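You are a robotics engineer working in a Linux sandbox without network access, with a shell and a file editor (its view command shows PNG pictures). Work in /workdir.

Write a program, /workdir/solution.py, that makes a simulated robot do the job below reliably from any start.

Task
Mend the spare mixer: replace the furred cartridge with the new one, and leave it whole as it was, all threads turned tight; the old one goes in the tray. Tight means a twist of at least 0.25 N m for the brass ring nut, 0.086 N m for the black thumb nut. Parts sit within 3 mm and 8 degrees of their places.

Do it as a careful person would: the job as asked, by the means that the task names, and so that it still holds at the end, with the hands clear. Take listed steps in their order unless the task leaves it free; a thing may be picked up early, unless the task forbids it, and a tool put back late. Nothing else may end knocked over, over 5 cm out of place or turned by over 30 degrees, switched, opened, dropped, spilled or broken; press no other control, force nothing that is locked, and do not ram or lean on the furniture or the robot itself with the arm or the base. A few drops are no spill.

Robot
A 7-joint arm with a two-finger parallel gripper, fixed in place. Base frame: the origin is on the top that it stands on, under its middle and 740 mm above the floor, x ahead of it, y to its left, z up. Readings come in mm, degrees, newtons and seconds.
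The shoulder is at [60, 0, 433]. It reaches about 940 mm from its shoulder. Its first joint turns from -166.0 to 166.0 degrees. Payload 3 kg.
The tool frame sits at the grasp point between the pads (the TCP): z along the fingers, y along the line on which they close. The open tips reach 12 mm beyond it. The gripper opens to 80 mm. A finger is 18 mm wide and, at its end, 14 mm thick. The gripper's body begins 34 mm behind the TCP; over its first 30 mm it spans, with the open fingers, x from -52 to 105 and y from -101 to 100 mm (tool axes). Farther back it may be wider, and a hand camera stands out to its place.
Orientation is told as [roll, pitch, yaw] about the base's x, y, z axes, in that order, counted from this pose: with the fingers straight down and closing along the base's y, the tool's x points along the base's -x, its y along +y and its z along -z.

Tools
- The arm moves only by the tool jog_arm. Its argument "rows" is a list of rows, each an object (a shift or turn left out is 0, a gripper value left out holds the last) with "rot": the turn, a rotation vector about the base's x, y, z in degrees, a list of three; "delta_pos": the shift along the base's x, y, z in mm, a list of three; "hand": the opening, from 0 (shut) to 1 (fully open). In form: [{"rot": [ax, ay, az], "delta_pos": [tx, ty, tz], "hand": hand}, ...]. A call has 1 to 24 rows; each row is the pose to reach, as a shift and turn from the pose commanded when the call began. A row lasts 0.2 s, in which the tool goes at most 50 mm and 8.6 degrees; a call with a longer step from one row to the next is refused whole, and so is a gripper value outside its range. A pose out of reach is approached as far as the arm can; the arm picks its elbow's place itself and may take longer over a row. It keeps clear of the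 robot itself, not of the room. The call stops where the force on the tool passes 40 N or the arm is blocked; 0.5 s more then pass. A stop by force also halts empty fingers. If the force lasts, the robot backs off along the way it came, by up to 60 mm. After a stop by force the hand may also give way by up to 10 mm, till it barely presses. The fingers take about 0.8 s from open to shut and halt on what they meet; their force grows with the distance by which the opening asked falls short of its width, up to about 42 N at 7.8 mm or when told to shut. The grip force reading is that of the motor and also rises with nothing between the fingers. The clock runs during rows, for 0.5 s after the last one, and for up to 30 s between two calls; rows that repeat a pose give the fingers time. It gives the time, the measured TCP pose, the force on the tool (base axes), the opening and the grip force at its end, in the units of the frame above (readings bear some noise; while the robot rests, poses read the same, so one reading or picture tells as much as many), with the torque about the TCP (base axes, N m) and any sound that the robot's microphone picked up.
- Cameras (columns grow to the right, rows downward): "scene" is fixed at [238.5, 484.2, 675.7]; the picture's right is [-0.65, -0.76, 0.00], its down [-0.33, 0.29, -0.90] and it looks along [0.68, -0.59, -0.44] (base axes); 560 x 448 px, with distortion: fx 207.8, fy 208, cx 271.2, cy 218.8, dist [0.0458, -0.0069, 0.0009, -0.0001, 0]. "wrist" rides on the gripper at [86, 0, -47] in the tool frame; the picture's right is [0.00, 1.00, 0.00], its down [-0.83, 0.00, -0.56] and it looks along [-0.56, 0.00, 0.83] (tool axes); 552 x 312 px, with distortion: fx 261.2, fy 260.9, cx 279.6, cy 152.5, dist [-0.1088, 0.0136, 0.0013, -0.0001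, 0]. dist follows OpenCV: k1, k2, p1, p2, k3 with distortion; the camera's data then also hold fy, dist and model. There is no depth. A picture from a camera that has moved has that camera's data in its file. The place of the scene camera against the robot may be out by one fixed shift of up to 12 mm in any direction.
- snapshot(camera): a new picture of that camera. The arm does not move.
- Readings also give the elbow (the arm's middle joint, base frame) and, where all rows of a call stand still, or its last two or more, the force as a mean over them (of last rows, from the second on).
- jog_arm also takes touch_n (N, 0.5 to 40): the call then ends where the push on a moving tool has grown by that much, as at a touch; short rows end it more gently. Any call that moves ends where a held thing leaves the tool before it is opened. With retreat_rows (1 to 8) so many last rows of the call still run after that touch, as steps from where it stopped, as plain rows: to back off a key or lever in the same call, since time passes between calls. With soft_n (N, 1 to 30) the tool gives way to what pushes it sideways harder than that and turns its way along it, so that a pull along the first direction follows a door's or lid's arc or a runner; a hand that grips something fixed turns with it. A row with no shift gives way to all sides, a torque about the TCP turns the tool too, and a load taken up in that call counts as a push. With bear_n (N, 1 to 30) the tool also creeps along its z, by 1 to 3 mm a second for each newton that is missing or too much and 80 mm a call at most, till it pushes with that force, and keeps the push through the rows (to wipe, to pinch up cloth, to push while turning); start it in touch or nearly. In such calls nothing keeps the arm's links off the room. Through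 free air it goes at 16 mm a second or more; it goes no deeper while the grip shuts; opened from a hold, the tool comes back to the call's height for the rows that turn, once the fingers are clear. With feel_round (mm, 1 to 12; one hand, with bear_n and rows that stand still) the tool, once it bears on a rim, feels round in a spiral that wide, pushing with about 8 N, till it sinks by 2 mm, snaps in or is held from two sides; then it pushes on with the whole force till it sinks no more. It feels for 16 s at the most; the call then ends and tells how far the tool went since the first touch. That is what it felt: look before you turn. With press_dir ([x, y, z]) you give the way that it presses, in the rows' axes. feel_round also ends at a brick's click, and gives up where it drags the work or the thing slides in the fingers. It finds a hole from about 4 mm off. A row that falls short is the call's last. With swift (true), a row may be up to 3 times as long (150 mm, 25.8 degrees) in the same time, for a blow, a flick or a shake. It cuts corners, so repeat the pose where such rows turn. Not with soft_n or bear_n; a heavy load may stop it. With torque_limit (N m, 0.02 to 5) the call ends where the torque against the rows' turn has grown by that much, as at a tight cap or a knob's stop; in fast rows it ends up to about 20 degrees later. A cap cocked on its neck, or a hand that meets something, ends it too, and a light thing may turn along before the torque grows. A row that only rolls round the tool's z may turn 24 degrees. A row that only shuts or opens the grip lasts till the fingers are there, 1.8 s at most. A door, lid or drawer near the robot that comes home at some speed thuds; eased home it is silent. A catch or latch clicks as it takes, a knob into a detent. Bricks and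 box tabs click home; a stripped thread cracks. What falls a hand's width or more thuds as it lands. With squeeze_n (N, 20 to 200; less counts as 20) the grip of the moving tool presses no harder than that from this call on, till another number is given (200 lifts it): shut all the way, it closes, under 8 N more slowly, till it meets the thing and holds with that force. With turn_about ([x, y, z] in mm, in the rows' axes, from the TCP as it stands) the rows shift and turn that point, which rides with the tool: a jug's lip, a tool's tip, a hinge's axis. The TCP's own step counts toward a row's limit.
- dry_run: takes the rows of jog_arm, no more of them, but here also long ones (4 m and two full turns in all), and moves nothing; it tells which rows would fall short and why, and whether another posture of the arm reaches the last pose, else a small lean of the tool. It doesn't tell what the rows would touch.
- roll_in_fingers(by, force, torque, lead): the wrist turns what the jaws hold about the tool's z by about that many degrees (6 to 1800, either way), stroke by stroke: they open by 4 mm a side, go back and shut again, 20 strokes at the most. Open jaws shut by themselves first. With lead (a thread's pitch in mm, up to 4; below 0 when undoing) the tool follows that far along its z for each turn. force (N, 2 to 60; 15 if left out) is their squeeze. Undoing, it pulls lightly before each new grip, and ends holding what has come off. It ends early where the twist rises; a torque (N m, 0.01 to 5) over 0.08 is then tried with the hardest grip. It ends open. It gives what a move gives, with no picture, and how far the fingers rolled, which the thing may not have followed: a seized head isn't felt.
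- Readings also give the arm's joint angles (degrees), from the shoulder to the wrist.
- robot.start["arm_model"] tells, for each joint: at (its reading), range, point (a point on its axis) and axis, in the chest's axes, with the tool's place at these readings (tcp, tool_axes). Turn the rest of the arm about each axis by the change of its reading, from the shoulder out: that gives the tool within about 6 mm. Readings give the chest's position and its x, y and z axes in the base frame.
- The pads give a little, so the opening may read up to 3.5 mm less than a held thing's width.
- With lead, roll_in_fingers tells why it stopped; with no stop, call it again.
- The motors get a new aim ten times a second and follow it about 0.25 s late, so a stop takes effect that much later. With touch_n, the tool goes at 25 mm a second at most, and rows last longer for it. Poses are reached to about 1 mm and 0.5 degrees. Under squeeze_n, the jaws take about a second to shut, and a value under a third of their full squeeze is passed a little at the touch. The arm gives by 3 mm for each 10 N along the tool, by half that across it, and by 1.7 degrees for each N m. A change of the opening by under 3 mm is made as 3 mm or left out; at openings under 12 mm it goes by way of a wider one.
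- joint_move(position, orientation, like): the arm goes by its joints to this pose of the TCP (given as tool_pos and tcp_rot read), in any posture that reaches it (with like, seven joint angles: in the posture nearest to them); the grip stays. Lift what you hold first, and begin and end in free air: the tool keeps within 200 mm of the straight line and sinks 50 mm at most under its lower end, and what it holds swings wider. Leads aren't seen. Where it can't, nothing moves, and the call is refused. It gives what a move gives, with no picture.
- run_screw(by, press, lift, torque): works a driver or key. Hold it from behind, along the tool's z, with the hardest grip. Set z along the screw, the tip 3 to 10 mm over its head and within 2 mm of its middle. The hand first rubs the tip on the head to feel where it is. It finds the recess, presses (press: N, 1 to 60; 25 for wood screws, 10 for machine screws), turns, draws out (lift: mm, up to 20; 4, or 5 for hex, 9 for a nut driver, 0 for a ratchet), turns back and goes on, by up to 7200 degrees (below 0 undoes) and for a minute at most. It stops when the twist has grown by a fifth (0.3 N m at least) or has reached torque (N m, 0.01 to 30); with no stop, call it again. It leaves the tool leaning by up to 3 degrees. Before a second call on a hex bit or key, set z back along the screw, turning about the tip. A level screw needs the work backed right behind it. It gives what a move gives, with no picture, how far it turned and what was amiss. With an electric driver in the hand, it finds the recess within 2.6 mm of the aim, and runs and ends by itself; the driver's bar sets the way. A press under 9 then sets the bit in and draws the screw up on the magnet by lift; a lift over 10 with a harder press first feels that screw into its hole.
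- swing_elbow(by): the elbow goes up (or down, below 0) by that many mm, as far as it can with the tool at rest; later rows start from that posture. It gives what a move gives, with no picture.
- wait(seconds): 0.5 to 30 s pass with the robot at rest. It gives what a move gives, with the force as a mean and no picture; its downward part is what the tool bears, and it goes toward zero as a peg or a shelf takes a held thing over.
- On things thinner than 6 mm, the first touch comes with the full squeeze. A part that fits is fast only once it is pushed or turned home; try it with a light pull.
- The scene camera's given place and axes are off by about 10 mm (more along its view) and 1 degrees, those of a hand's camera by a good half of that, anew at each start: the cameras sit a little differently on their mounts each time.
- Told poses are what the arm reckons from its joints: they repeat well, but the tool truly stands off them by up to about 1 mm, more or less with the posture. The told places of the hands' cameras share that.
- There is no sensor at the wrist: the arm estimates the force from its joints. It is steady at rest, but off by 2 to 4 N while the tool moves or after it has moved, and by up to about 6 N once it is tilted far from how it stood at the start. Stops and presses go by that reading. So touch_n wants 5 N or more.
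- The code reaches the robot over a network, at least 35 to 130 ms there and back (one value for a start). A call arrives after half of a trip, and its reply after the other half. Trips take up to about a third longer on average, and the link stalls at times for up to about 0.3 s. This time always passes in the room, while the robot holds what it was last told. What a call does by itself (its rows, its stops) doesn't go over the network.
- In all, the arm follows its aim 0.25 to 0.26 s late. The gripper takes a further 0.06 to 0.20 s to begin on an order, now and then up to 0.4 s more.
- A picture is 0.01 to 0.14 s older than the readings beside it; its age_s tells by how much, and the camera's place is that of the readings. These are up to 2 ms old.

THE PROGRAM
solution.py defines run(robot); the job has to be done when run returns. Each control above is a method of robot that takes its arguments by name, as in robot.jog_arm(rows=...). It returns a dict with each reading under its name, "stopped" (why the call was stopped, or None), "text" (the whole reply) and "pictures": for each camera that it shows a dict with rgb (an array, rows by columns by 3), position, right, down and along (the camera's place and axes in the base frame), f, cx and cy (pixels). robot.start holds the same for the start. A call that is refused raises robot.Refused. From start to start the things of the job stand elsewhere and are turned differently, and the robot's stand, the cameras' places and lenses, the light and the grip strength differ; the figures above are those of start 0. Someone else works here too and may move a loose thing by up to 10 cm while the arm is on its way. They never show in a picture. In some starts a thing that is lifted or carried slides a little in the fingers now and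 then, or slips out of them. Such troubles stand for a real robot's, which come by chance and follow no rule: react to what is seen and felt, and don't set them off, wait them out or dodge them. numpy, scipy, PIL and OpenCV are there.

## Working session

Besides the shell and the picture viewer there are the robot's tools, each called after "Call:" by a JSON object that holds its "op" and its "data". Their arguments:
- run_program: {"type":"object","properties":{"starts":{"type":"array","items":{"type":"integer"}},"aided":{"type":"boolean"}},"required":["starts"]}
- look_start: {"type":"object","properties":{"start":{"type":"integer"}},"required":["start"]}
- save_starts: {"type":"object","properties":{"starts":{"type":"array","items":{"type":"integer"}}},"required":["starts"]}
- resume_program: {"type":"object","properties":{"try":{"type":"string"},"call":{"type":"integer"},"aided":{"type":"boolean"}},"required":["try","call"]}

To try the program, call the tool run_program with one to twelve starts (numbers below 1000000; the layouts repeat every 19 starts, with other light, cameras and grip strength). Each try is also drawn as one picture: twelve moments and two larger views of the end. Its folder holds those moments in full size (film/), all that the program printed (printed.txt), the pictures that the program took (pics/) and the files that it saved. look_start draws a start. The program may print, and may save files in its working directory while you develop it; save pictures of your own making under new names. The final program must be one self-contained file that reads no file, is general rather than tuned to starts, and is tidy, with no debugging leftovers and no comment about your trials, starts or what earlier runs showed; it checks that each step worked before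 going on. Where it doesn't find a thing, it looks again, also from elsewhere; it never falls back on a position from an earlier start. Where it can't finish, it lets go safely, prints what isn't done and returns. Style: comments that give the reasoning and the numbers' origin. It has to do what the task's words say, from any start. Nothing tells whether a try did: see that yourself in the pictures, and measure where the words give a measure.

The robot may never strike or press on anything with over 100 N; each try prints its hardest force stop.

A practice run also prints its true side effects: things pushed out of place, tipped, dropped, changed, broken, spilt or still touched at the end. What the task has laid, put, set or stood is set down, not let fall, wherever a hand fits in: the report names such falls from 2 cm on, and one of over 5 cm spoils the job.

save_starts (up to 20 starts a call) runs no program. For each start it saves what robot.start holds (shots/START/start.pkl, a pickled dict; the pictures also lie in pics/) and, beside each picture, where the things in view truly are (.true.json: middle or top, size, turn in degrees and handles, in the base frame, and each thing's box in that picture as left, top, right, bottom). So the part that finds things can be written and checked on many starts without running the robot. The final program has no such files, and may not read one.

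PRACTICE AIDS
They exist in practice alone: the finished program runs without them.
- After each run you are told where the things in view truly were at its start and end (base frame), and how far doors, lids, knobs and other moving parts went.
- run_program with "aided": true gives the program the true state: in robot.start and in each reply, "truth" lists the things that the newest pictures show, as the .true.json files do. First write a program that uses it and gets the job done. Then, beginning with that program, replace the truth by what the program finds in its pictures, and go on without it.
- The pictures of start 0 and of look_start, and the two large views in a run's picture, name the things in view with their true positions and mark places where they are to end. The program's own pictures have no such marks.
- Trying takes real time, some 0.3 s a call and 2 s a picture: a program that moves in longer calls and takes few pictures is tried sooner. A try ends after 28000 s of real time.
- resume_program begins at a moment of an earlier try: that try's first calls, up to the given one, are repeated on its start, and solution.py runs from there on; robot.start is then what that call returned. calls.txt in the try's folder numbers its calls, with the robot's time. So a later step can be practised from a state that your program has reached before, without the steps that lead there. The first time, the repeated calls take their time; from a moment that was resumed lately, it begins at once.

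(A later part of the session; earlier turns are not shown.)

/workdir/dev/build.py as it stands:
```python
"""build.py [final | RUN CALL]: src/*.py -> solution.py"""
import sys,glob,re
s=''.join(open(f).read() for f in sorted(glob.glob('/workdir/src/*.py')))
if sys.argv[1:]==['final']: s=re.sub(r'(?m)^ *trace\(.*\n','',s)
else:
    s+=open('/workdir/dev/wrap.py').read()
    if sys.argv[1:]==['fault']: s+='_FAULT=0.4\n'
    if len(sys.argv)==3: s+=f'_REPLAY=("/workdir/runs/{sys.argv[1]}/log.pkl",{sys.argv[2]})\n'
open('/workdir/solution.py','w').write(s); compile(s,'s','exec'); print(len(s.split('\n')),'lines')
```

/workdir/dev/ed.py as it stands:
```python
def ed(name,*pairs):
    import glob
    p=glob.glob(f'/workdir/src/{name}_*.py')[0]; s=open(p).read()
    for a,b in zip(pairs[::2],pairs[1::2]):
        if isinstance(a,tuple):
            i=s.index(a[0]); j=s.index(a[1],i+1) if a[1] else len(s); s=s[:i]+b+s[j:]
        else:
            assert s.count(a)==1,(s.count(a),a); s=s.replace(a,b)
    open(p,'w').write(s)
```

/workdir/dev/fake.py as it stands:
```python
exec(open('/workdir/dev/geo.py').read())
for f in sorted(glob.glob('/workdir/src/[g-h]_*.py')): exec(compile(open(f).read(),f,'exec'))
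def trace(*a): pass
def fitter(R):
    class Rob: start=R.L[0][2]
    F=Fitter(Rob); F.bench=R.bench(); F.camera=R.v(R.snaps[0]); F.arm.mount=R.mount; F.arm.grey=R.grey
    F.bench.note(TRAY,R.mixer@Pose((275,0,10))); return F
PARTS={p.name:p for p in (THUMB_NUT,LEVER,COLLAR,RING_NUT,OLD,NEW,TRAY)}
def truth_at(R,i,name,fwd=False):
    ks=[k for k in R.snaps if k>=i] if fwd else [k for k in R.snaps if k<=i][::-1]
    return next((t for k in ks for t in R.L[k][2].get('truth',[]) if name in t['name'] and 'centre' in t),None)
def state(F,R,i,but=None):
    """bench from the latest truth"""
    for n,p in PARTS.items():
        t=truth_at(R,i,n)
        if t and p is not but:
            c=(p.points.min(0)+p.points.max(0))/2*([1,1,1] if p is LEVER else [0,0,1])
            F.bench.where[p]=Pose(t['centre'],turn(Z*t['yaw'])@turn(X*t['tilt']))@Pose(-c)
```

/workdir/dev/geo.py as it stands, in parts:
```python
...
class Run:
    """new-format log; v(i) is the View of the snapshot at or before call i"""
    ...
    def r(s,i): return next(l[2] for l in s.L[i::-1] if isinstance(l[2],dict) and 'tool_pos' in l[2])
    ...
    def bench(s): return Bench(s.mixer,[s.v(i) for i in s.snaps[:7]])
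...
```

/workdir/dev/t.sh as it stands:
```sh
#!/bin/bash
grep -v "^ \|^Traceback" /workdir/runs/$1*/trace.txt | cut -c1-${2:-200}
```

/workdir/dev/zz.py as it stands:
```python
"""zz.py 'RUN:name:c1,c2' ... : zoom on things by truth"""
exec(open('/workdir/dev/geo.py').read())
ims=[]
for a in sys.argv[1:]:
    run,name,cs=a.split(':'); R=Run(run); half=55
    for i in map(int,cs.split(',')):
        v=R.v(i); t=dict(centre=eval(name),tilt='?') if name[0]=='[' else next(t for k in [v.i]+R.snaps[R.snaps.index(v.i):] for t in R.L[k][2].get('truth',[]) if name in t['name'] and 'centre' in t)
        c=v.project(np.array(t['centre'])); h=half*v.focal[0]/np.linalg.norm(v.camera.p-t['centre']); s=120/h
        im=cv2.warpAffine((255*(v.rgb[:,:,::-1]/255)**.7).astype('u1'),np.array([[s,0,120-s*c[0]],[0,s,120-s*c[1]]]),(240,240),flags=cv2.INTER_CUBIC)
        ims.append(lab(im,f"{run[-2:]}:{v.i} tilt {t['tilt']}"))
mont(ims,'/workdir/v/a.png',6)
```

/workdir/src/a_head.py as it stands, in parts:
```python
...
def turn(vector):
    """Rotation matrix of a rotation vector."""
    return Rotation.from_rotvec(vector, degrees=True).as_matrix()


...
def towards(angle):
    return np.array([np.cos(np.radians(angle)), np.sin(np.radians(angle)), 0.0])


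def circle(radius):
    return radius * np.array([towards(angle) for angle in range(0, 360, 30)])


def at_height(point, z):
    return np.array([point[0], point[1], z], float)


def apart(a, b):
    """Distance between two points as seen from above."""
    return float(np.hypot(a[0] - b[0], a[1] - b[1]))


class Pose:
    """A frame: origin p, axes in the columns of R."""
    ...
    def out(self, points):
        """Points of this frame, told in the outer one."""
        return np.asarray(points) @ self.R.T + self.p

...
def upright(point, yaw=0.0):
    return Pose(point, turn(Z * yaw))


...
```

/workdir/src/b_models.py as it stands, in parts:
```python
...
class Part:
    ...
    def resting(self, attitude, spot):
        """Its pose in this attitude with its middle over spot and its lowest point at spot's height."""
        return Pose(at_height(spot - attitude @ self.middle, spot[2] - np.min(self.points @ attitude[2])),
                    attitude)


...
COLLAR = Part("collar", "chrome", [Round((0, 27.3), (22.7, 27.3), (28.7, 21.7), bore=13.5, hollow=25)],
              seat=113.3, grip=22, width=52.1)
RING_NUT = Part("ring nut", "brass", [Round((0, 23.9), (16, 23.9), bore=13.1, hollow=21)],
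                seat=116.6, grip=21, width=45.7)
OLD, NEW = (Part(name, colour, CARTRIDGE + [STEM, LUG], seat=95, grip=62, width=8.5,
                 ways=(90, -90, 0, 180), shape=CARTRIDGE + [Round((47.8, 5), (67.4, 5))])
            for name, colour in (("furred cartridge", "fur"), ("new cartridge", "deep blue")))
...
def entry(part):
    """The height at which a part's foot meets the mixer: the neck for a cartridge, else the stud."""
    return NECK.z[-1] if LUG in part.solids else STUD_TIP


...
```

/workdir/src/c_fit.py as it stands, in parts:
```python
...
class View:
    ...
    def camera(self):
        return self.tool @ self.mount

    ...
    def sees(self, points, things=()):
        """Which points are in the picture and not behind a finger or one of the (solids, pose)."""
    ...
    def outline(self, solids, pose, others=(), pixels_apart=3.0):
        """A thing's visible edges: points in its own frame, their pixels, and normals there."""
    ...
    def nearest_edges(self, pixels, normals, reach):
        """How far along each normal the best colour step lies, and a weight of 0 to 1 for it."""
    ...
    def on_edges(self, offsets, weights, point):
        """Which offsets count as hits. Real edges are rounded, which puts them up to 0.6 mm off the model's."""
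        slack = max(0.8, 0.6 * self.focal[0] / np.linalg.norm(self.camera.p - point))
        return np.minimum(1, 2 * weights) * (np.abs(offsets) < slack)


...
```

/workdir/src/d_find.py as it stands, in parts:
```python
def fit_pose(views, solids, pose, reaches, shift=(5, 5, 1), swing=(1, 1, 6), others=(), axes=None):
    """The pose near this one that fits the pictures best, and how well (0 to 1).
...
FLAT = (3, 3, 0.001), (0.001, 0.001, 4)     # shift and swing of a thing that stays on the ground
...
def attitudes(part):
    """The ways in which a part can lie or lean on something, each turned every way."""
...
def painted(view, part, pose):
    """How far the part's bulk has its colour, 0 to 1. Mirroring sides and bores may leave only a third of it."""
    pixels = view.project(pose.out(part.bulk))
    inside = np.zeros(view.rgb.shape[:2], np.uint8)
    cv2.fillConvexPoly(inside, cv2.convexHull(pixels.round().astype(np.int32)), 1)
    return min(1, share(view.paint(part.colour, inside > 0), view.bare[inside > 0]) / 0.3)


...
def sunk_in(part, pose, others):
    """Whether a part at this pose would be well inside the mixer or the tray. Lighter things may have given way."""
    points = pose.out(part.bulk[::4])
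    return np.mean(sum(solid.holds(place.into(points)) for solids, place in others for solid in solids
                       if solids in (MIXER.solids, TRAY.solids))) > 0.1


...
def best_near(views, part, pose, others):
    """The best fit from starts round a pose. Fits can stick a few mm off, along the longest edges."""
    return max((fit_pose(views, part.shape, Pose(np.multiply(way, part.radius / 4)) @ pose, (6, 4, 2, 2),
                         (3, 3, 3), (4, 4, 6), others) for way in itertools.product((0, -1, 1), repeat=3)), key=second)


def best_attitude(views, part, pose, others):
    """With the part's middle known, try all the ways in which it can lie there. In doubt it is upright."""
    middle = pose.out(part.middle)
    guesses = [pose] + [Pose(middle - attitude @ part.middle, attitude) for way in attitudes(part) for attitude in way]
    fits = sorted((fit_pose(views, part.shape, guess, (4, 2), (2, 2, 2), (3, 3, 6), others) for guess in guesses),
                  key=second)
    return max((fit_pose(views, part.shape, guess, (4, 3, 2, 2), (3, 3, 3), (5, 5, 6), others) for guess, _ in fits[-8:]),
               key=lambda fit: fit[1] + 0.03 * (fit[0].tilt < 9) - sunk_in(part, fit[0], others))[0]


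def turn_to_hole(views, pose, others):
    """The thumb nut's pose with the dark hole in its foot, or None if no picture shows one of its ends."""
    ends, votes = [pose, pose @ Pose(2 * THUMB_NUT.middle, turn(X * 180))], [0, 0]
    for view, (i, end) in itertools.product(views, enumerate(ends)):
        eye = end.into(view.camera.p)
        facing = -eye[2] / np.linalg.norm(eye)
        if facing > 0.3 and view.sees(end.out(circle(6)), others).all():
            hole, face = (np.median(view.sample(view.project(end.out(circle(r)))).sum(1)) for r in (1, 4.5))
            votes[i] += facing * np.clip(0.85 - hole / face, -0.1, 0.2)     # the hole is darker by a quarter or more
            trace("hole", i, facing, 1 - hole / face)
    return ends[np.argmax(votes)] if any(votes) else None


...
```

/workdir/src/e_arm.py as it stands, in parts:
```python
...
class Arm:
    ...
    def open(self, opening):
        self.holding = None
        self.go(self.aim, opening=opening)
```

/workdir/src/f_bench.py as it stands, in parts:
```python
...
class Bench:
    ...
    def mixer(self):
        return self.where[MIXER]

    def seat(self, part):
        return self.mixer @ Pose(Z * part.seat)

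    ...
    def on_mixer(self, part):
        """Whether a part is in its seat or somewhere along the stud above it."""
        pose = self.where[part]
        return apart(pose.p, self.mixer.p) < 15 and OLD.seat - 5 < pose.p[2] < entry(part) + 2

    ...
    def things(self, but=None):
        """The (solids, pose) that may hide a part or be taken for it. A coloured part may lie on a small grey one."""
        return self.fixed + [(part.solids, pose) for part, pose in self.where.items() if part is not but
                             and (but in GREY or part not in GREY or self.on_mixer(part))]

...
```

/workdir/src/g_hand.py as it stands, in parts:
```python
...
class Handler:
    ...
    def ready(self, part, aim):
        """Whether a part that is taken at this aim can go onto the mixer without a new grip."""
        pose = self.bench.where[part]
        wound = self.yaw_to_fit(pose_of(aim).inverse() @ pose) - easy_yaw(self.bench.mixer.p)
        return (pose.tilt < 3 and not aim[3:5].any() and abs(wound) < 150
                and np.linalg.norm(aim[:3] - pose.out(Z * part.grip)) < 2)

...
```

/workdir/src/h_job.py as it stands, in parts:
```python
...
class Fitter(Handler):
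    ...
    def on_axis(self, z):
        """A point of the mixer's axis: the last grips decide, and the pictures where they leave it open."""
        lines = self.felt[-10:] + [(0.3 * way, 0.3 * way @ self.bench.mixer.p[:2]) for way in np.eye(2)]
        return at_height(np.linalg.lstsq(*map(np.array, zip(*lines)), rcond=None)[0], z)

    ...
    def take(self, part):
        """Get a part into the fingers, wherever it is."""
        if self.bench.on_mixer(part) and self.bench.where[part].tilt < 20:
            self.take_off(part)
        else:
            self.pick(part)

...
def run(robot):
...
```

```bash
cd /workdir && cat > dev/m2.py <<'EOF'
exec(open('/workdir/dev/fake.py').read())
from multiprocessing import Pool
def one(run):
    R=Run(run.split('/')[-1]); out=[]
    for i in R.snaps[7:]:
        v=R.v(i)
        if R.r(i)['opening']<75: continue
        for part,key in ((RING_NUT,'brass ring nut'),(COLLAR,'chrome collar')):
            t=v.T.get(key)
            if not t or t['tilt'] not in (0,180) or t['centre'][2]>60 or np.linalg.norm(v.camera.p-t['centre'])>260: continue
            if not v.sees(np.array(t['centre'])+circle(35)).all(): continue
            if t['tilt']==0 and i%3: continue
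            S=[]
            for A in (np.eye(3),turn(X*180)):
                pose=part.resting(A,at_height(t['centre'],t['foot_top_z'][0])); pose,s=fit_pose([v],part.shape,pose,(4,2,2),*FLAT)
                pts,px,nm=v.outline(part.shape,pose); h=v.on_edges(*v.nearest_edges(px,nm,2),pose.p); r=np.hypot(*pts[:,:2].T)
                S+=[s,h[r<part.radius-1].mean()]
            out.append((part.name,t['tilt'],*S))
    return out
O=sum(Pool(2).map(one,glob.glob('/workdir/runs/02[023]_*')),[])
for n in ('ring nut','collar'):
    for tl in (0,180):
        A=np.array([o[2:] for o in O if o[:2]==(n,tl)]); print(n,tl,len(A))
        for nm,x in (('score diff',A[:,0]-A[:,2]),('bore',A[:,1]),('hollow',A[:,3]),('b-h',A[:,1]-A[:,3])): print('   ',nm,np.percentile(x,[0,5,25,50,75,95,100]).round(2))
EOF
python dev/m2.py
cat > /tmp/m3.py <<'EOF'
exec(open('/workdir/dev/fake.py').read())
R=Run('023_start96'); F=fitter(R); B=F.bench
i=[int(l.split()[0]) for l in open(R.dir+'/trace.txt') if 'seated furred' in l][0]; print(i,[k for k in R.snaps if i-12<k<=i])
state(F,R,i,OLD); ks=[k for k in R.snaps if k<=i]; V=[R.v(ks[-3]),R.v(ks[-1])]; others=B.things(OLD); part=OLD
tilts = [tilt * towards(way) for tilt in (10,25, 50, 75) for way in range(30, 360, 60)]
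G=[Pose(at_height(B.mixer.p,z), B.mixer.R @ a) for z in np.arange(part.seat, entry(part) + 3, 6) for a in turn([np.zeros(3),*tilts])]
for S in (part.solids,part.shape):
  f=sorted((fit_pose(V,S,g,(8,5,3,2),(3,3,3),(3,3,5),others) for g in G),key=second)[::-1]
  for p,s in f[:3]: print(round(s,2),(p.p-B.seat(OLD).p).round(1),round(p.tilt),best_near(V,part,p,others)[1],[painted(v,part,p) for v in V])
print(V[1].T['furred cartridge'] if 'furred cartridge' in V[1].T else V[1].T)
EOF
python /tmp/m3.py
```

```text
ring nut 0 27
    score diff [0.18 0.2  0.26 0.29 0.32 0.33 0.33]
    bore [0.82 0.92 0.97 1.   1.   1.   1.  ]
    hollow [0.   0.   0.   0.   0.03 0.15 0.18]
    b-h [0.82 0.82 0.93 0.97 1.   1.   1.  ]
ring nut 180 24
    score diff [-0.13 -0.12 -0.1  -0.07 -0.06  0.01  0.04]
    bore [0.04 0.13 0.23 0.27 0.3  0.42 0.53]
    hollow [0.42 0.43 0.57 0.72 0.78 0.88 0.94]
    b-h [-0.69 -0.67 -0.55 -0.43 -0.27 -0.13 -0.  ]
collar 0 46
    score diff [0.3  0.38 0.45 0.51 0.56 0.62 0.7 ]
    bore [0.81 0.89 0.95 0.97 0.99 1.   1.  ]
    hollow [0.1  0.14 0.29 0.36 0.42 0.47 0.52]
    b-h [0.46 0.48 0.55 0.59 0.68 0.8  0.9 ]
collar 180 26
    score diff [-0.57 -0.56 -0.44 -0.37 -0.3  -0.22 -0.15]
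    bore [0.15 0.21 0.25 0.3  0.35 0.44 0.52]
    hollow [0.44 0.48 0.57 0.64 0.74 0.91 0.92]
    b-h [-0.68 -0.65 -0.45 -0.32 -0.24 -0.09 -0.01]
337 [332, 333, 336, 337]
0.5 [ 0.1  0.2 22.4] 11 0.5579346418380737 [1, 1]
0.44 [-0.2  0.5 18.4] 11 0.5532996654510498 [1, 1]
0.42 [-3.7 -1.3 -1. ] 28 0.39488452672958374 [1, 1]
0.45 [ 0.6 -0.6 22.2] 12 0.5379171371459961 [1, 1]
0.41 [-1.4  0.1  0.4] 3 0.4113394618034363 [1, 1]
0.4 [ 0.2  0.7 17.8] 11 0.5475441813468933 [1, 1]
{'name': 'furred cartridge', 'centre': [291.0, 430.0, 155.0], 'size': [38.0, 35.0, 80.0], 'yaw': 102.0, 'tilt': 15, 'foot_top_z': [110.0, 199.0]}
```

```bash
cd /workdir && cat > /tmp/e1.py <<'EOF'
import sys; sys.path.insert(0,'/workdir/dev')
from ed import ed
ed('d',('def best_attitude','def turn_to_hole'),'''def best_attitude(views, part, pose, others):
    """With the part's middle known, try all the ways in which it can lie there."""
    def merit(fit):
        """In doubt it is upright. But from below, the ring nut shows only faint edges, brass on brass."""
        found, score = fit
        favour = 0.03 * (found.tilt < 9) + 0.13 * (part is RING_NUT and found.tilt > 120)
        return score + favour - sunk_in(part, found, others)

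    middle = pose.out(part.middle)
    guesses = [pose] + [Pose(middle - attitude @ part.middle, attitude) for way in attitudes(part) for attitude in way]
    fits = [fit_pose(views, part.shape, guess, (4, 2), (2, 2, 2), (3, 3, 6), others) for guess in guesses]
    return max((fit_pose(views, part.shape, guess, (4, 3, 2, 2), (3, 3, 3), (5, 5, 6), others)
                for guess, _ in sorted(fits, key=second)[-8:]), key=merit)[0]


''')
ed('h','''        if self.bench.on_mixer(part) and self.bench.where[part].tilt < 20:
''','''        pose = self.bench.where[part]
        if self.bench.on_mixer(part) and pose.tilt < 20 and apart(pose.out(Z * part.grip), self.on_axis(0)) < 6:
''')
EOF
python /tmp/e1.py; python dev/build.py fault; cp -r src old/src_024
```

```text
1987 lines
```

Call:
{"op": "run_program", "data": {"starts": [92,94,96,104,107,110,111,112,113,114,115,116], "aided": true}}

```text
start 92: the program ran to its end; ended at 1300 s after 730 calls; force stops 0; side effects: none; picture: runs/024_start92/film.png
truly, at the start (base frame, mm): new cartridge middle [233.0, 566.0, 50.0], turned 84.0 degrees; chrome tap lever middle [240.0, 403.0, 161.0], turned 90.0 degrees; chrome collar middle [240.0, 370.0, 127.0], turned 90.0 degrees; black thumb nut middle [240.0, 370.0, 174.0], turned 90.0 degrees; tray top [240.0, 645.0, 14.0], turned 90.0 degrees; tap leaflet middle [-95.0, 455.0, 133.0], turned 72.0 degrees; spare mixer middle [240.0, 401.0, 67.0], turned 90.0 degrees
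truly, at the end (base frame, mm): chrome tap lever middle [242.0, 405.0, 161.0], turned 88.0 degrees; chrome collar middle [240.0, 371.0, 127.0], turned -177.0 degrees; black thumb nut middle [240.0, 371.0, 174.0], turned 86.0 degrees; furred cartridge middle [240.0, 645.0, 54.0], turned 91.0 degrees; tray top [240.0, 645.0, 14.0], turned 90.0 degrees; spare mixer middle [240.0, 402.0, 67.0], turned 90.0 degrees; tap parts board middle [240.0, 400.0, 5.0], turned 90.0 degrees; tray middle [240.0, 645.0, 24.0], turned 90.0 degrees; tap leaflet middle [-95.0, 455.0, 133.0], turned 72.0 degrees
Setback: the ring nut has slipped out of the fingers.
Setback: the furred cartridge has slipped out of the fingers.
Setback: the new cartridge has slipped out of the fingers.
Setback: the collar has slipped out of the fingers.
Setback: the thumb nut has slipped out of the fingers.
The mixer is mended.
730 1300s END cpu 189.68

start 94: the program ran to its end; ended at 632 s after 225 calls; force stops 0; side effects: none; picture: runs/024_start94/film.png
truly, at the start (base frame, mm): new cartridge middle [413.0, 645.0, 40.0], turned 180.0 degrees; chrome tap lever middle [290.0, 503.0, 161.0], turned 90.0 degrees; chrome collar middle [290.0, 470.0, 127.0], turned 90.0 degrees; black thumb nut middle [290.0, 470.0, 174.0], turned 90.0 degrees; tray top [290.0, 745.0, 14.0], turned 90.0 degrees
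truly, at the end (base frame, mm): new cartridge middle [413.0, 645.0, 40.0], turned 180.0 degrees; chrome tap lever middle [416.0, 490.0, 12.0], turned -69.0 degrees; chrome collar middle [290.0, 470.0, 127.0], turned 90.0 degrees; furred cartridge middle [290.0, 471.0, 135.0], turned 90.0 degrees; tray top [290.0, 745.0, 14.0], turned 90.0 degrees; spare mixer middle [290.0, 501.0, 67.0], turned 90.0 degrees; tap parts board middle [290.0, 500.0, 5.0], turned 90.0 degrees; tray middle [290.0, 745.0, 24.0], turned 90.0 degrees
Setback: the lever has slipped out of the fingers.
Setback: the fingers missed the lever.
Setback: the fingers missed the lever.
Setback: the fingers missed the lever.
Setback: the fingers missed the lever.
Setback: the fingers missed the lever.
Stopped, since 6 tries with the lever have failed. Not done: lever taken off, collar taken off, ring nut taken off, furred cartridge put in the tray, new cartridge fitted, ring nut fitted, collar fitted, lever fitted, thumb nut fitted
225 632s END cpu 268.80

start 96: the program ran to its end; ended at 277 s after 126 calls; force stops 0; side effects: none; picture: runs/024_start96/film.png
truly, at the start (base frame, mm): new cartridge middle [441.0, 551.0, 17.0], turned 97.0 degrees; chrome tap lever middle [290.0, 453.0, 161.0], turned 90.0 degrees; chrome collar middle [290.0, 420.0, 127.0], turned 90.0 degrees; black thumb nut middle [290.0, 420.0, 174.0], turned 90.0 degrees; tray top [290.0, 695.0, 14.0], turned 90.0 degrees; spare mixer middle [290.0, 451.0, 67.0], turned 90.0 degrees; tap parts board middle [290.0, 450.0, 5.0], turned 90.0 degrees; tap leaflet middle [9.0, 550.0, 133.0], turned 89.0 degrees; tray middle [290.0, 695.0, 24.0], turned 90.0 degrees
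truly, at the end (base frame, mm): new cartridge middle [350.0, 259.0, 50.0], turned -95.0 degrees; chrome tap lever middle [290.0, 454.0, 160.0], turned 90.0 degrees; chrome collar middle [290.0, 420.0, 127.0], turned 90.0 degrees; black thumb nut middle [240.0, 469.0, 42.0], turned -165.0 degrees; furred cartridge middle [290.0, 421.0, 135.0], turned 90.0 degrees; tray top [290.0, 695.0, 14.0], turned 90.0 degrees; spare mixer middle [290.0, 451.0, 67.0], turned 90.0 degrees; tap parts board middle [290.0, 450.0, 5.0], turned 90.0 degrees; tap leaflet middle [9.0, 550.0, 133.0], turned 89.0 degrees; tray middle [290.0, 695.0, 24.0], turned 90.0 degrees
Setback: the new cartridge has slipped out of the fingers.
Setback: the thumb nut has slipped out of the fingers.
Stopped, since the hand can't get at the thumb nut. Not done: thumb nut taken off, lever taken off, collar taken off, ring nut taken off, furred cartridge put in the tray, new cartridge fitted, ring nut fitted, collar fitted, lever fitted, thumb nut fitted
126 277s END cpu 92.73

start 104: the program ran to its end; ended at 1326 s after 709 calls; force stops 1, the hardest at 40 N; side effects: none; picture: runs/024_start104/film.png
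truly, at the start (base frame, mm): new cartridge middle [137.0, 584.0, 50.0], turned -155.0 degrees; chrome tap lever middle [140.0, 453.0, 161.0], turned 90.0 degrees; chrome collar middle [140.0, 420.0, 127.0], turned 90.0 degrees; black thumb nut middle [140.0, 420.0, 174.0], turned 90.0 degrees; tray top [140.0, 695.0, 14.0], turned 90.0 degrees; spare mixer middle [140.0, 451.0, 67.0], turned 90.0 degrees
truly, at the end (base frame, mm): chrome tap lever middle [140.0, 455.0, 161.0], turned 91.0 degrees; chrome collar middle [140.0, 421.0, 127.0], turned -30.0 degrees; black thumb nut middle [140.0, 421.0, 174.0], turned -178.0 degrees; furred cartridge middle [141.0, 698.0, 54.0], turned 90.0 degrees; tray top [140.0, 695.0, 14.0], turned 90.0 degrees; spare mixer middle [140.0, 452.0, 67.0], turned 90.0 degrees; tap parts board middle [140.0, 450.0, 5.0], turned 90.0 degrees; tray middle [140.0, 695.0, 24.0], turned 90.0 degrees; tap leaflet middle [-243.0, 429.0, 133.0], turned 75.0 degrees
Setback: the thumb nut has slipped out of the fingers.
Setback: the lever has slipped out of the fingers.
Setback: the ring nut has slipped out of the fingers.
Setback: the collar has slipped out of the fingers.
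Setback: the lever isn't where it was.
Setback: the thumb nut sits askew in the fingers.
The mixer is mended.
709 1326s END cpu 240.89

start 107: the program ran to its end; ended at 952 s after 501 calls; force stops 0; side effects: none; picture: runs/024_start107/film.png
truly, at the start (base frame, mm): new cartridge middle [439.0, 595.0, 16.0], turned 86.0 degrees; chrome tap lever middle [290.0, 453.0, 161.0], turned 90.0 degrees; chrome collar middle [290.0, 420.0, 127.0], turned 90.0 degrees; black thumb nut middle [290.0, 420.0, 174.0], turned 90.0 degrees; tray top [310.0, 694.0, 14.0], turned -23.0 degrees; tap leaflet middle [-105.0, 557.0, 133.0], turned 89.0 degrees
truly, at the end (base frame, mm): new cartridge middle [290.0, 422.0, 135.0], turned 90.0 degrees; chrome tap lever middle [155.0, 547.0, 10.0], turned 110.0 degrees; chrome collar middle [290.0, 420.0, 127.0], turned 86.0 degrees; black thumb nut middle [350.0, 260.0, 17.0], turned 67.0 degrees; furred cartridge middle [308.0, 695.0, 54.0], turned 90.0 degrees; tray top [310.0, 694.0, 14.0], turned -23.0 degrees; spare mixer middle [290.0, 451.0, 67.0], turned 90.0 degrees; tap leaflet middle [-105.0, 557.0, 133.0], turned 89.0 degrees; tap parts board middle [290.0, 450.0, 5.0], turned 90.0 degrees; tray middle [310.0, 694.0, 24.0], turned -23.0 degrees
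Setback: the new cartridge has slipped out of the fingers.
Setback: the ring nut has slipped out of the fingers.
Setback: the lever has slipped out of the fingers.
Setback: the lever has slipped out of the fingers.
Setback: the fingers met something over the lever.
Setback: the fingers met something over the lever.
Setback: the fingers met something over the lever.
Setback: the fingers met something over the lever.
Stopped, since 6 tries with the lever have failed. Not done: lever fitted, thumb nut fitted
501 952s END cpu 193.47

start 110: the program ran to its end; ended at 815 s after 463 calls; force stops 0; side effects: none; picture: runs/024_start110/film.png
truly, at the start (base frame, mm): new cartridge middle [678.0, 136.0, 50.0], turned -9.0 degrees; chrome tap lever middle [526.0, 116.0, 161.0], turned 45.0 degrees; chrome collar middle [502.0, 92.0, 127.0], turned 45.0 degrees; black thumb nut middle [502.0, 92.0, 174.0], turned 45.0 degrees; tray top [696.0, 287.0, 14.0], turned 45.0 degrees; spare mixer middle [524.0, 114.0, 67.0], turned 45.0 degrees; tap parts board middle [523.0, 113.0, 5.0], turned 45.0 degrees
truly, at the end (base frame, mm): chrome tap lever middle [526.0, 115.0, 161.0], turned 44.0 degrees; chrome collar middle [502.0, 91.0, 127.0], turned 45.0 degrees; black thumb nut middle [502.0, 91.0, 174.0], turned 154.0 degrees; furred cartridge middle [695.0, 287.0, 54.0], turned 46.0 degrees; tray top [696.0, 286.0, 14.0], turned 45.0 degrees; spare mixer middle [524.0, 114.0, 67.0], turned 45.0 degrees; tap parts board middle [523.0, 113.0, 5.0], turned 45.0 degrees; tray middle [696.0, 286.0, 24.0], turned 45.0 degrees; tap leaflet middle [288.0, 371.0, 133.0], turned 21.0 degrees
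Setback: the thumb nut has slipped out of the fingers.
Setback: the furred cartridge has slipped out of the fingers.
The mixer is mended.
463 815s END cpu 92.36

start 111: the program ran to its end; ended at 660 s after 350 calls; force stops 0; side effects: none; picture: runs/024_start111/film.png
truly, at the start (base frame, mm): new cartridge middle [233.0, 566.0, 50.0], turned 84.0 degrees; chrome tap lever middle [240.0, 403.0, 161.0], turned 90.0 degrees; chrome collar middle [240.0, 370.0, 127.0], turned 90.0 degrees; black thumb nut middle [240.0, 370.0, 174.0], turned 90.0 degrees; tray top [240.0, 645.0, 14.0], turned 90.0 degrees; spare mixer middle [240.0, 401.0, 67.0], turned 90.0 degrees
truly, at the end (base frame, mm): new cartridge middle [66.0, 446.0, 17.0], turned 84.0 degrees; chrome tap lever middle [51.0, 425.0, 10.0], turned 110.0 degrees; brass ring nut middle [300.0, 270.0, 18.0], turned 71.0 degrees; chrome collar middle [75.0, 525.0, 14.0], turned 90.0 degrees; black thumb nut middle [300.0, 540.0, 17.0], turned -123.0 degrees; furred cartridge middle [239.0, 646.0, 54.0], turned 90.0 degrees; tray top [240.0, 645.0, 14.0], turned 90.0 degrees; tap leaflet middle [-133.0, 466.0, 133.0], turned 80.0 degrees; spare mixer middle [240.0, 401.0, 67.0], turned 90.0 degrees; tap parts board middle [240.0, 400.0, 5.0], turned 90.0 degrees; tray middle [240.0, 645.0, 24.0], turned 90.0 degrees
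Setback: the thumb nut has slipped out of the fingers.
Setback: the furred cartridge has slipped out of the fingers.
Setback: the new cartridge has slipped out of the fingers.
Setback: the fingers met something over the new cartridge.
Stopped, since the hand can't get at the new cartridge. Not done: new cartridge fitted, ring nut fitted, collar fitted, lever fitted, thumb nut fitted
350 660s END cpu 109.59

start 112: the program ran to its end; ended at 1582 s after 753 calls; force stops 1, the hardest at 40 N; side effects: none; picture: runs/024_start112/film.png
truly, at the start (base frame, mm): new cartridge middle [359.0, 694.0, 40.0], turned 148.0 degrees; chrome tap lever middle [240.0, 503.0, 161.0], turned 90.0 degrees; chrome collar middle [240.0, 470.0, 127.0], turned 90.0 degrees; black thumb nut middle [240.0, 470.0, 174.0], turned 90.0 degrees; tray top [240.0, 745.0, 14.0], turned 90.0 degrees; tap leaflet middle [-44.0, 538.0, 133.0], turned 98.0 degrees; spare mixer middle [240.0, 501.0, 67.0], turned 90.0 degrees
truly, at the end (base frame, mm): chrome tap lever middle [240.0, 504.0, 161.0], turned 88.0 degrees; chrome collar middle [239.0, 470.0, 127.0], turned -90.0 degrees; black thumb nut middle [239.0, 470.0, 174.0], turned 33.0 degrees; furred cartridge middle [239.0, 747.0, 54.0], turned 91.0 degrees; tray top [240.0, 745.0, 14.0], turned 90.0 degrees; spare mixer middle [240.0, 501.0, 67.0], turned 90.0 degrees; tap parts board middle [240.0, 500.0, 5.0], turned 90.0 degrees; tray middle [240.0, 745.0, 24.0], turned 90.0 degrees; tap leaflet middle [-139.0, 538.0, 133.0], turned 104.0 degrees
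Setback: the lever has slipped out of the fingers.
Setback: the lever isn't where it was.
Setback: the collar has slipped out of the fingers.
Setback: the collar isn't where it was.
Setback: the furred cartridge has slipped out of the fingers.
Setback: the new cartridge has slipped out of the fingers.
Setback: the collar isn't where it was.
Setback: the thumb nut has slipped out of the fingers.
The mixer is mended.
753 1582s END cpu 392.04

start 113: the program ran to its end; ended at 836 s after 475 calls; force stops 0; side effects: none; picture: runs/024_start113/film.png
truly, at the start (base frame, mm): new cartridge middle [413.0, 645.0, 40.0], turned 180.0 degrees; chrome tap lever middle [290.0, 503.0, 161.0], turned 90.0 degrees; chrome collar middle [290.0, 470.0, 127.0], turned 90.0 degrees; black thumb nut middle [290.0, 470.0, 174.0], turned 90.0 degrees; tray top [290.0, 745.0, 14.0], turned 90.0 degrees; spare mixer middle [290.0, 501.0, 67.0], turned 90.0 degrees
truly, at the end (base frame, mm): chrome tap lever middle [291.0, 505.0, 161.0], turned 90.0 degrees; chrome collar middle [291.0, 471.0, 127.0], turned 118.0 degrees; black thumb nut middle [291.0, 471.0, 174.0], turned -152.0 degrees; furred cartridge middle [290.0, 746.0, 54.0], turned 89.0 degrees; tray top [290.0, 745.0, 14.0], turned 90.0 degrees; spare mixer middle [291.0, 502.0, 67.0], turned 90.0 degrees; tap parts board middle [290.0, 500.0, 5.0], turned 90.0 degrees; tray middle [290.0, 745.0, 24.0], turned 90.0 degrees
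Setback: the collar has slipped out of the fingers.
Setback: the furred cartridge has slipped out of the fingers.
The mixer is mended.
475 836s END cpu 91.00

start 114: the program ran to its end; ended at 1309 s after 692 calls; force stops 0; side effects: none; picture: runs/024_start114/film.png
truly, at the start (base frame, mm): new cartridge middle [655.0, 203.0, 40.0], turned 30.0 degrees; chrome tap lever middle [490.0, 222.0, 161.0], turned 45.0 degrees; chrome collar middle [467.0, 198.0, 127.0], turned 45.0 degrees; black thumb nut middle [467.0, 198.0, 174.0], turned 45.0 degrees; tray top [661.0, 393.0, 14.0], turned 45.0 degrees
truly, at the end (base frame, mm): chrome tap lever middle [491.0, 223.0, 160.0], turned 46.0 degrees; chrome collar middle [467.0, 199.0, 127.0], turned -2.0 degrees; black thumb nut middle [629.0, 296.0, 17.0], turned -28.0 degrees; furred cartridge middle [661.0, 395.0, 54.0], turned 45.0 degrees; tray top [661.0, 393.0, 14.0], turned 45.0 degrees; tray middle [661.0, 393.0, 24.0], turned 45.0 degrees; spare mixer middle [489.0, 221.0, 67.0], turned 45.0 degrees; tap parts board middle [488.0, 220.0, 5.0], turned 45.0 degrees
Setback: the thumb nut has slipped out of the fingers.
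Setback: the lever has slipped out of the fingers.
Setback: the lever isn't where it was.
Setback: the collar has slipped out of the fingers.
Setback: the ring nut has slipped out of the fingers.
Stopped, since the thumb nut won't stand upright. Not done: thumb nut fitted
692 1309s END cpu 259.57

start 115: the program ran to its end; ended at 224 s after 68 calls; force stops 0; side effects: mixer cartridge on the floor; picture: runs/024_start115/film.png
truly, at the start (base frame, mm): new cartridge middle [441.0, 551.0, 17.0], turned 97.0 degrees; chrome tap lever middle [290.0, 453.0, 161.0], turned 90.0 degrees; chrome collar middle [290.0, 420.0, 127.0], turned 90.0 degrees; black thumb nut middle [290.0, 420.0, 174.0], turned 90.0 degrees; tray top [290.0, 695.0, 14.0], turned 90.0 degrees; tap leaflet middle [9.0, 550.0, 133.0], turned 89.0 degrees; spare mixer middle [290.0, 451.0, 67.0], turned 90.0 degrees; tap parts board middle [290.0, 450.0, 5.0], turned 90.0 degrees
truly, at the end (base frame, mm): chrome tap lever middle [290.0, 453.0, 161.0], turned 90.0 degrees; chrome collar middle [290.0, 420.0, 127.0], turned 90.0 degrees; black thumb nut middle [290.0, 420.0, 174.0], turned 90.0 degrees; tray top [290.0, 695.0, 14.0], turned 90.0 degrees; spare mixer middle [290.0, 451.0, 67.0], turned 90.0 degrees; tap parts board middle [290.0, 450.0, 5.0], turned 90.0 degrees
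Setback: the new cartridge has slipped out of the fingers.
Stopped, since the new cartridge is nowhere to be seen. Not done: new cartridge stood up, thumb nut taken off, lever taken off, collar taken off, ring nut taken off, furred cartridge put in the tray, new cartridge fitted, ring nut fitted, collar fitted, lever fitted, thumb nut fitted
68 224s END cpu 126.06

start 116: the program ran to its end; ended at 1154 s after 589 calls; force stops 1, the hardest at 64 N; side effects: none; picture: runs/024_start116/film.png
truly, at the start (base frame, mm): new cartridge middle [361.0, 598.0, 40.0], turned 49.0 degrees; chrome tap lever middle [240.0, 503.0, 161.0], turned 90.0 degrees; chrome collar middle [240.0, 470.0, 127.0], turned 90.0 degrees; black thumb nut middle [240.0, 470.0, 174.0], turned 90.0 degrees
truly, at the end (base frame, mm): new cartridge middle [240.0, 471.0, 135.0], turned 90.0 degrees; brass ring nut middle [240.0, 470.0, 125.0], turned -53.0 degrees; chrome collar middle [395.0, 392.0, 14.0], turned -127.0 degrees; black thumb nut middle [300.0, 309.0, 17.0], turned 58.0 degrees; furred cartridge middle [238.0, 746.0, 54.0], turned 90.0 degrees; tray top [240.0, 745.0, 14.0], turned 90.0 degrees; spare mixer middle [240.0, 501.0, 67.0], turned 90.0 degrees; tap parts board middle [240.0, 500.0, 5.0], turned 90.0 degrees; tray middle [240.0, 745.0, 24.0], turned 90.0 degrees
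Setback: the thumb nut has slipped out of the fingers.
Setback: the lever has slipped out of the fingers.
Setback: the collar has slipped out of the fingers.
Setback: the collar isn't where it was.
Setback: the ring nut has slipped out of the fingers.
Setback: the collar has slipped out of the fingers.
Stopped, since the collar won't stand upright. Not done: collar fitted, lever fitted, thumb nut fitted
589 1154s END cpu 202.35
```

```bash
cd /workdir && f(){ echo == $1; dev/t.sh 024_start$1 150 | grep -v "felt\|pull\|confirm \| ground \| press \| sight \| hole " | tail -$2 | head -$3; }; f 94 32 12; f 96 14 14;  f 114 40 16; f 116 44 24
```

```text
== 94
83 170s put lever [124.4 610.1 13.8 -0.00 -0.00 89.9] 22.27
83 170s INJECT lever
84 171s SETBACK the lever has slipped out of the fingers
95 183s seated lever 0.44 (0.70 0.56) [-1.98 1.65 23.7] 26.24 4.46
107 256s examine lever [0.75] [345.3 528.7 54.5] 90.00 136.43
110 266s examine lever [0.75 0.45] [348.6 526.6 54.4] 90.00 136.03
110 266s nudge lever [359.0 517.8 51.6 -7.53 13.0 210.1] [394.2 457.2 51.6 -7.53 13.0 210.1]
120 314s examine lever [0.56] [349.3 509.1 51.9] 95.45 -44.59
123 334s examine lever [0.52 0.59] [348.4 503.6 55.9] 92.12 -40.72
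123 334s nudge lever [368.2 497.0 52.8 21.2 21.3 -44.9] [417.6 546.6 52.8 21.2 21.3 -44.9]
132 388s examine lever [0.64] [396.2 519.4 7.75] 27.10 -83.12
136 403s examine lever [0.66 0.70] [397.8 522.2 10.4] 26.15 86.88
== 96
56 129s put new cartridge [349.6 260.0 71.7 -35.6 62.6 29.7] 24.33
62 144s down new cartridge [0.38 -0.03 -0.95 -0.12 0.05 -0.07] 3.30 [350.4 260.1 10.0]
67 151s examine new cartridge [0.62] [350.2 260.4 10.0] 0.00 0.00
70 165s examine new cartridge [0.63 0.70] [350.3 260.7 10.0] 0.00 0.00
78 188s grip thumb nut 16.90 [-0.55 0.24 0.30 0.02 0.10 0.10]
107 236s put thumb nut [230.3 590.1 21.7 -0.00 -0.00 90.1] 18.32
107 236s INJECT thumb nut
108 239s !! jog_arm ft_torque: [-0.22, 0.34, -0.05] | heard: thud | INJECTED: left the tool
108 239s SETBACK the thumb nut has slipped out of the fingers
120 252s seated thumb nut 0.81 (0.26 0.24) [1.13 5.34 -10.2] 76.63 1.43
123 258s examine thumb nut [0.73] [240.0 469.8 34.6] 0.00 -0.00
125 264s examine thumb nut [0.73 0.72] [240.1 469.9 34.6] 0.00 -0.01
125 264s TROUBLE the hand can't get at the thumb nut
126 277s END cpu 92.73
== 114
556 1082s down thumb nut [0.29 -0.07 1.24 0.07 -0.07 0.29] 7.30 [539.0 366.5 19.1]
564 1092s examine thumb nut [0.74] [542.8 358.4 10.0] 0.00 -0.01
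568 1100s examine thumb nut [0.73 0.77] [543.2 358.6 10.0] 0.00 0.02
568 1100s pick thumb nut [543.2 358.6 24.5 -4.24 4.24 45.0] 17
576 1113s grip thumb nut 16.50 [-0.17 0.17 -0.28 -0.01 -0.01 0.18]
577 1115s put thumb nut [565.5 360.8 24.2 -3.03 5.18 30.4] 26.05
580 1118s hold thumb nut 0.92 0.57 free 0.92 [-0.89 0.02 -0.11] 1.65 False
581 1124s down thumb nut [0.29 0.25 0.00 0.13 -0.04 0.04] 2.90 [565.8 361.1 10.0]
586 1130s examine thumb nut [0.79] [565.6 361.0 10.0] 0.00 -0.00
590 1137s examine thumb nut [0.79 0.71] [565.4 361.0 10.0] 0.00 -0.00
590 1137s pick thumb nut [565.4 361.0 24.5 -3.00 5.20 30.0] 17
602 1156s grip thumb nut 16.50 [0.68 0.19 -0.28 -0.21 0.11 0.21]
603 1157s put thumb nut [534.2 350.7 24.2 -4.27 4.22 45.4] 21.42
606 1160s hold thumb nut 0.92 0.91 free 0.92 [-0.97 -0.01 -0.43] 0.96 False
607 1166s down thumb nut [0.04 0.49 0.06 -0.09 -0.09 0.24] -0.20 [533.7 350.7 10.0]
612 1172s examine thumb nut [0.72] [534.3 350.5 10.0] 0.00 -0.00
== 116
436 831s put collar [160.9 645.6 38.6 -17.1 -57.5 163.4] 54.83
441 844s hold collar 0.46 -1.09 free 0.88 [-0.91 -0.13 0.33] 8.37 True
441 844s put collar [317.8 635.2 40.2 16.2 57.8 -15.6] 50.90
446 860s hold collar 0.85 -0.02 free 0.89 [0.06 0.06 -0.22] 0.14 False
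447 867s down collar [-0.07 0.05 0.27 -0.06 0.12 -0.14] -0.70 [312.9 636.6 41.2]
453 875s examine collar [0.90] [266.2 648.9 38.7] 180.00 0.00
457 882s examine collar [0.89 0.81] [266.4 648.7 38.7] 180.00 0.02
457 882s pick collar [266.4 648.7 43.7 -0.01 36.0 180.0] 52.10
466 902s grip collar 52.70 [-0.29 0.08 -0.50 -0.09 0.10 0.01]
467 903s put collar [175.5 640.1 36.6 0.14 -58.0 180.1] 54.80
471 914s hold collar 0.95 0.33 free 0.95 [0.31 -0.13 -0.29] 0.05 False
472 920s down collar [0.50 -0.56 -0.62 0.12 0.00 0.25] 2.40 [180.5 639.5 37.2]
478 928s examine collar [0.56] [233.6 637.4 38.7] 180.00 -0.70
482 935s examine collar [0.75 0.82] [235.9 637.2 38.7] 180.00 0.30
482 935s pick collar [235.9 637.2 43.7 -10.6 18.1 210.3] 52.10
493 952s grip collar 53.00 [-0.10 0.10 -0.20 0.02 -0.22 -0.26]
494 954s put collar [406.1 350.4 30.4 -32.4 52.8 31.5] 56.83
498 973s hold collar 0.80 -0.09 free 0.85 [-0.08 -0.18 0.30] 1.15 False
499 979s down collar [0.05 0.11 -0.31 0.14 0.09 -0.10] -1.20 [402.0 348.1 29.8]
504 985s examine collar [0.49] [383.5 338.9 27.3] 90.00 27.54
507 992s examine collar [0.54 0.71] [385.6 336.7 27.3] 90.00 121.86
507 992s pick collar [397.8 344.3 27.3 -31.7 51.0 31.9] 52.10
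519 1011s grip collar 54.10 [0.09 0.21 0.20 0.04 0.38 0.00]
520 1013s put collar [44.3 670.0 17.2 -24.0 -0.19 270.4] 45.82
```

```bash
cd /workdir && f(){ echo == $1; dev/t.sh 024_start$1 150 | grep -v "felt\|pull\|confirm \| ground \| press \| sight \| hole " | tail -$2 | head -$3; }; f 94 20 6; f 116 20 20;  dev/t.sh 024_start116 250 | grep -B3 "force on\|passe\|stopped" | tail -8; f 107 26 12; f 111 12 12; python dev/zz.py 024_start94:lever:110,123,136,143 024_start96:thumb:123,125 024_start107:lever:470,499 024_start111:new:335,349 024_start116:collar:471,507
```

```text
== 94
136 403s pick lever [407.9 574.5 32.1 0.00 0.00 86.9] 16
144 430s SETBACK the fingers missed the lever
150 439s examine lever [0.62] [396.9 522.8 9.4] 27.11 79.46
153 451s examine lever [0.59 0.63] [397.4 523.0 10.0] 27.32 84.52
153 451s pick lever [409.9 574.6 32.2 0.00 0.00 84.5] 16
164 479s SETBACK the fingers missed the lever
== 116
526 1030s hold collar 0.90 0.72 free 0.96 [-0.28 -0.17 -1.10] 0.91 False
528 1036s down collar [0.32 0.36 4.36 0.00 -0.19 -0.01] 0.80 [44.6 670.2 0.00]
533 1042s examine collar [0.84] [44.1 671.9 28.7] 180.00 -0.00
536 1048s examine collar [0.79 0.84] [44.4 671.6 28.7] 180.00 0.03
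536 1048s pick collar [44.4 671.6 33.7 29.0 -7.75 75.0] 52.10
549 1069s grip collar 53.00 [0.12 -0.20 0.10 -0.11 -0.04 -0.13]
550 1071s put collar [160.4 644.5 38.4 -13.1 -56.5 166.9] 38.94
555 1081s hold collar 0.59 2.64 free 0.92 [3.13 -0.17 -2.16] 2.36 False
556 1088s down collar [-0.16 -0.39 -1.83 -0.08 0.22 -0.06] 2.20 [165.2 642.9 38.2]
562 1096s examine collar [0.81] [166.0 644.7 37.3] 90.00 76.66
564 1102s examine collar [0.82 0.80] [166.0 644.6 37.3] 90.00 76.75
564 1102s pick collar [180.0 641.3 37.3 2.75 11.7 166.8] 52.10
572 1116s grip collar 53.00 [-0.61 0.04 -0.30 -0.21 -0.26 0.25]
573 1117s put collar [389.7 385.4 23.7 -46.6 27.3 59.6] 50.75
577 1129s hold collar 0.87 0.24 free 0.95 [0.39 0.03 -0.99] 1.35 False
578 1135s down collar [0.07 0.10 -0.19 0.12 0.40 -0.14] 0.30 [392.8 390.6 11.2]
583 1141s examine collar [0.91] [394.9 392.7 -0.00] 0.00 -0.00
586 1147s examine collar [0.91 0.87] [394.7 392.3 0.00] 0.00 0.05
586 1147s TROUBLE the collar won't stand upright
589 1154s END cpu 202.35
330 606s felt -5.80 -0.56 [-0.17 -0.32 0.00] q3 -42.10 46.60
334 612s felt 133.70 0.61 [-0.24 -0.36 0.00] q3 -17.10 45.60
335 624s !! roll_in_fingers ft_torque: [0.11, 0.1, -0.02] | fingers rolled: 1.0 | strokes: 2 | stopped: the twist at the wrist rose to the torque asked for
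--
409 773s confirm collar 0.95 1 [0.01 0.17 0.00] 0.00
412 778s grip collar 52.40 [-0.03 0.31 0.10 0.01 0.10 0.09]
413 780s put collar [286.7 330.4 37.3 14.1 24.2 149.7] 41.71
416 792s !! joint_move ft_torque: [-0.06, 0.25, -0.06] | stopped: the force on the tool passed its limit at 64 N (the readings are from after the stop); the commanded pose is now the measured one
== 107
398 691s INJECT lever
399 694s SETBACK the lever has slipped out of the fingers
405 701s examine lever [0.70] [191.3 513.5 27.7] 177.82 111.52
409 721s examine lever [0.78 0.62] [189.8 507.6 31.8] 179.79 -10.76
409 721s pick lever [189.8 507.5 25.7 -8.96 -47.2 169.2] 39.40
421 759s grip lever 39.40 [0.80 0.01 0.48 -0.10 -0.08 -0.19]
422 760s !! jog_arm ft_torque: [0.06, 0.05, 0.08] | stopped in row 4: the held thing left the tool; the commanded pose is now the measured one
422 760s SETBACK the lever has slipped out of the fingers
429 770s examine lever [0.72] [166.9 515.1 22.5] 176.22 110.65
433 784s examine lever [0.72 0.70] [166.4 514.7 22.3] 174.56 110.10
433 784s pick lever [166.5 515.7 16.0 -19.4 -33.8 150.1] 39.40
441 810s SETBACK the fingers met something over the lever
== 111
305 564s pick new cartridge [233.2 564.8 72.0 0.00 0.00 87.0] 8.50
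317 579s grip new cartridge 8.80 [-0.64 0.34 0.40 -0.01 -0.10 -0.00]
318 581s INJECT new cartridge
319 584s SETBACK the new cartridge has slipped out of the fingers
325 592s examine new cartridge [0.56] [104.0 439.8 17.3] 90.00 -95.03
327 606s examine new cartridge [0.58 0.67] [104.0 440.1 17.3] 90.00 85.38
327 606s pick new cartridge [37.5 446.6 17.3 -2.66 -32.9 175.4] 8.50
338 629s SETBACK the fingers met something over the new cartridge
344 637s examine new cartridge [0.71] [104.7 439.8 17.3] 90.00 -96.51
347 648s examine new cartridge [0.65 0.58] [105.9 439.8 17.3] 90.00 -96.45
347 648s TROUBLE the hand can't get at the new cartridge
350 660s END cpu 109.59
```

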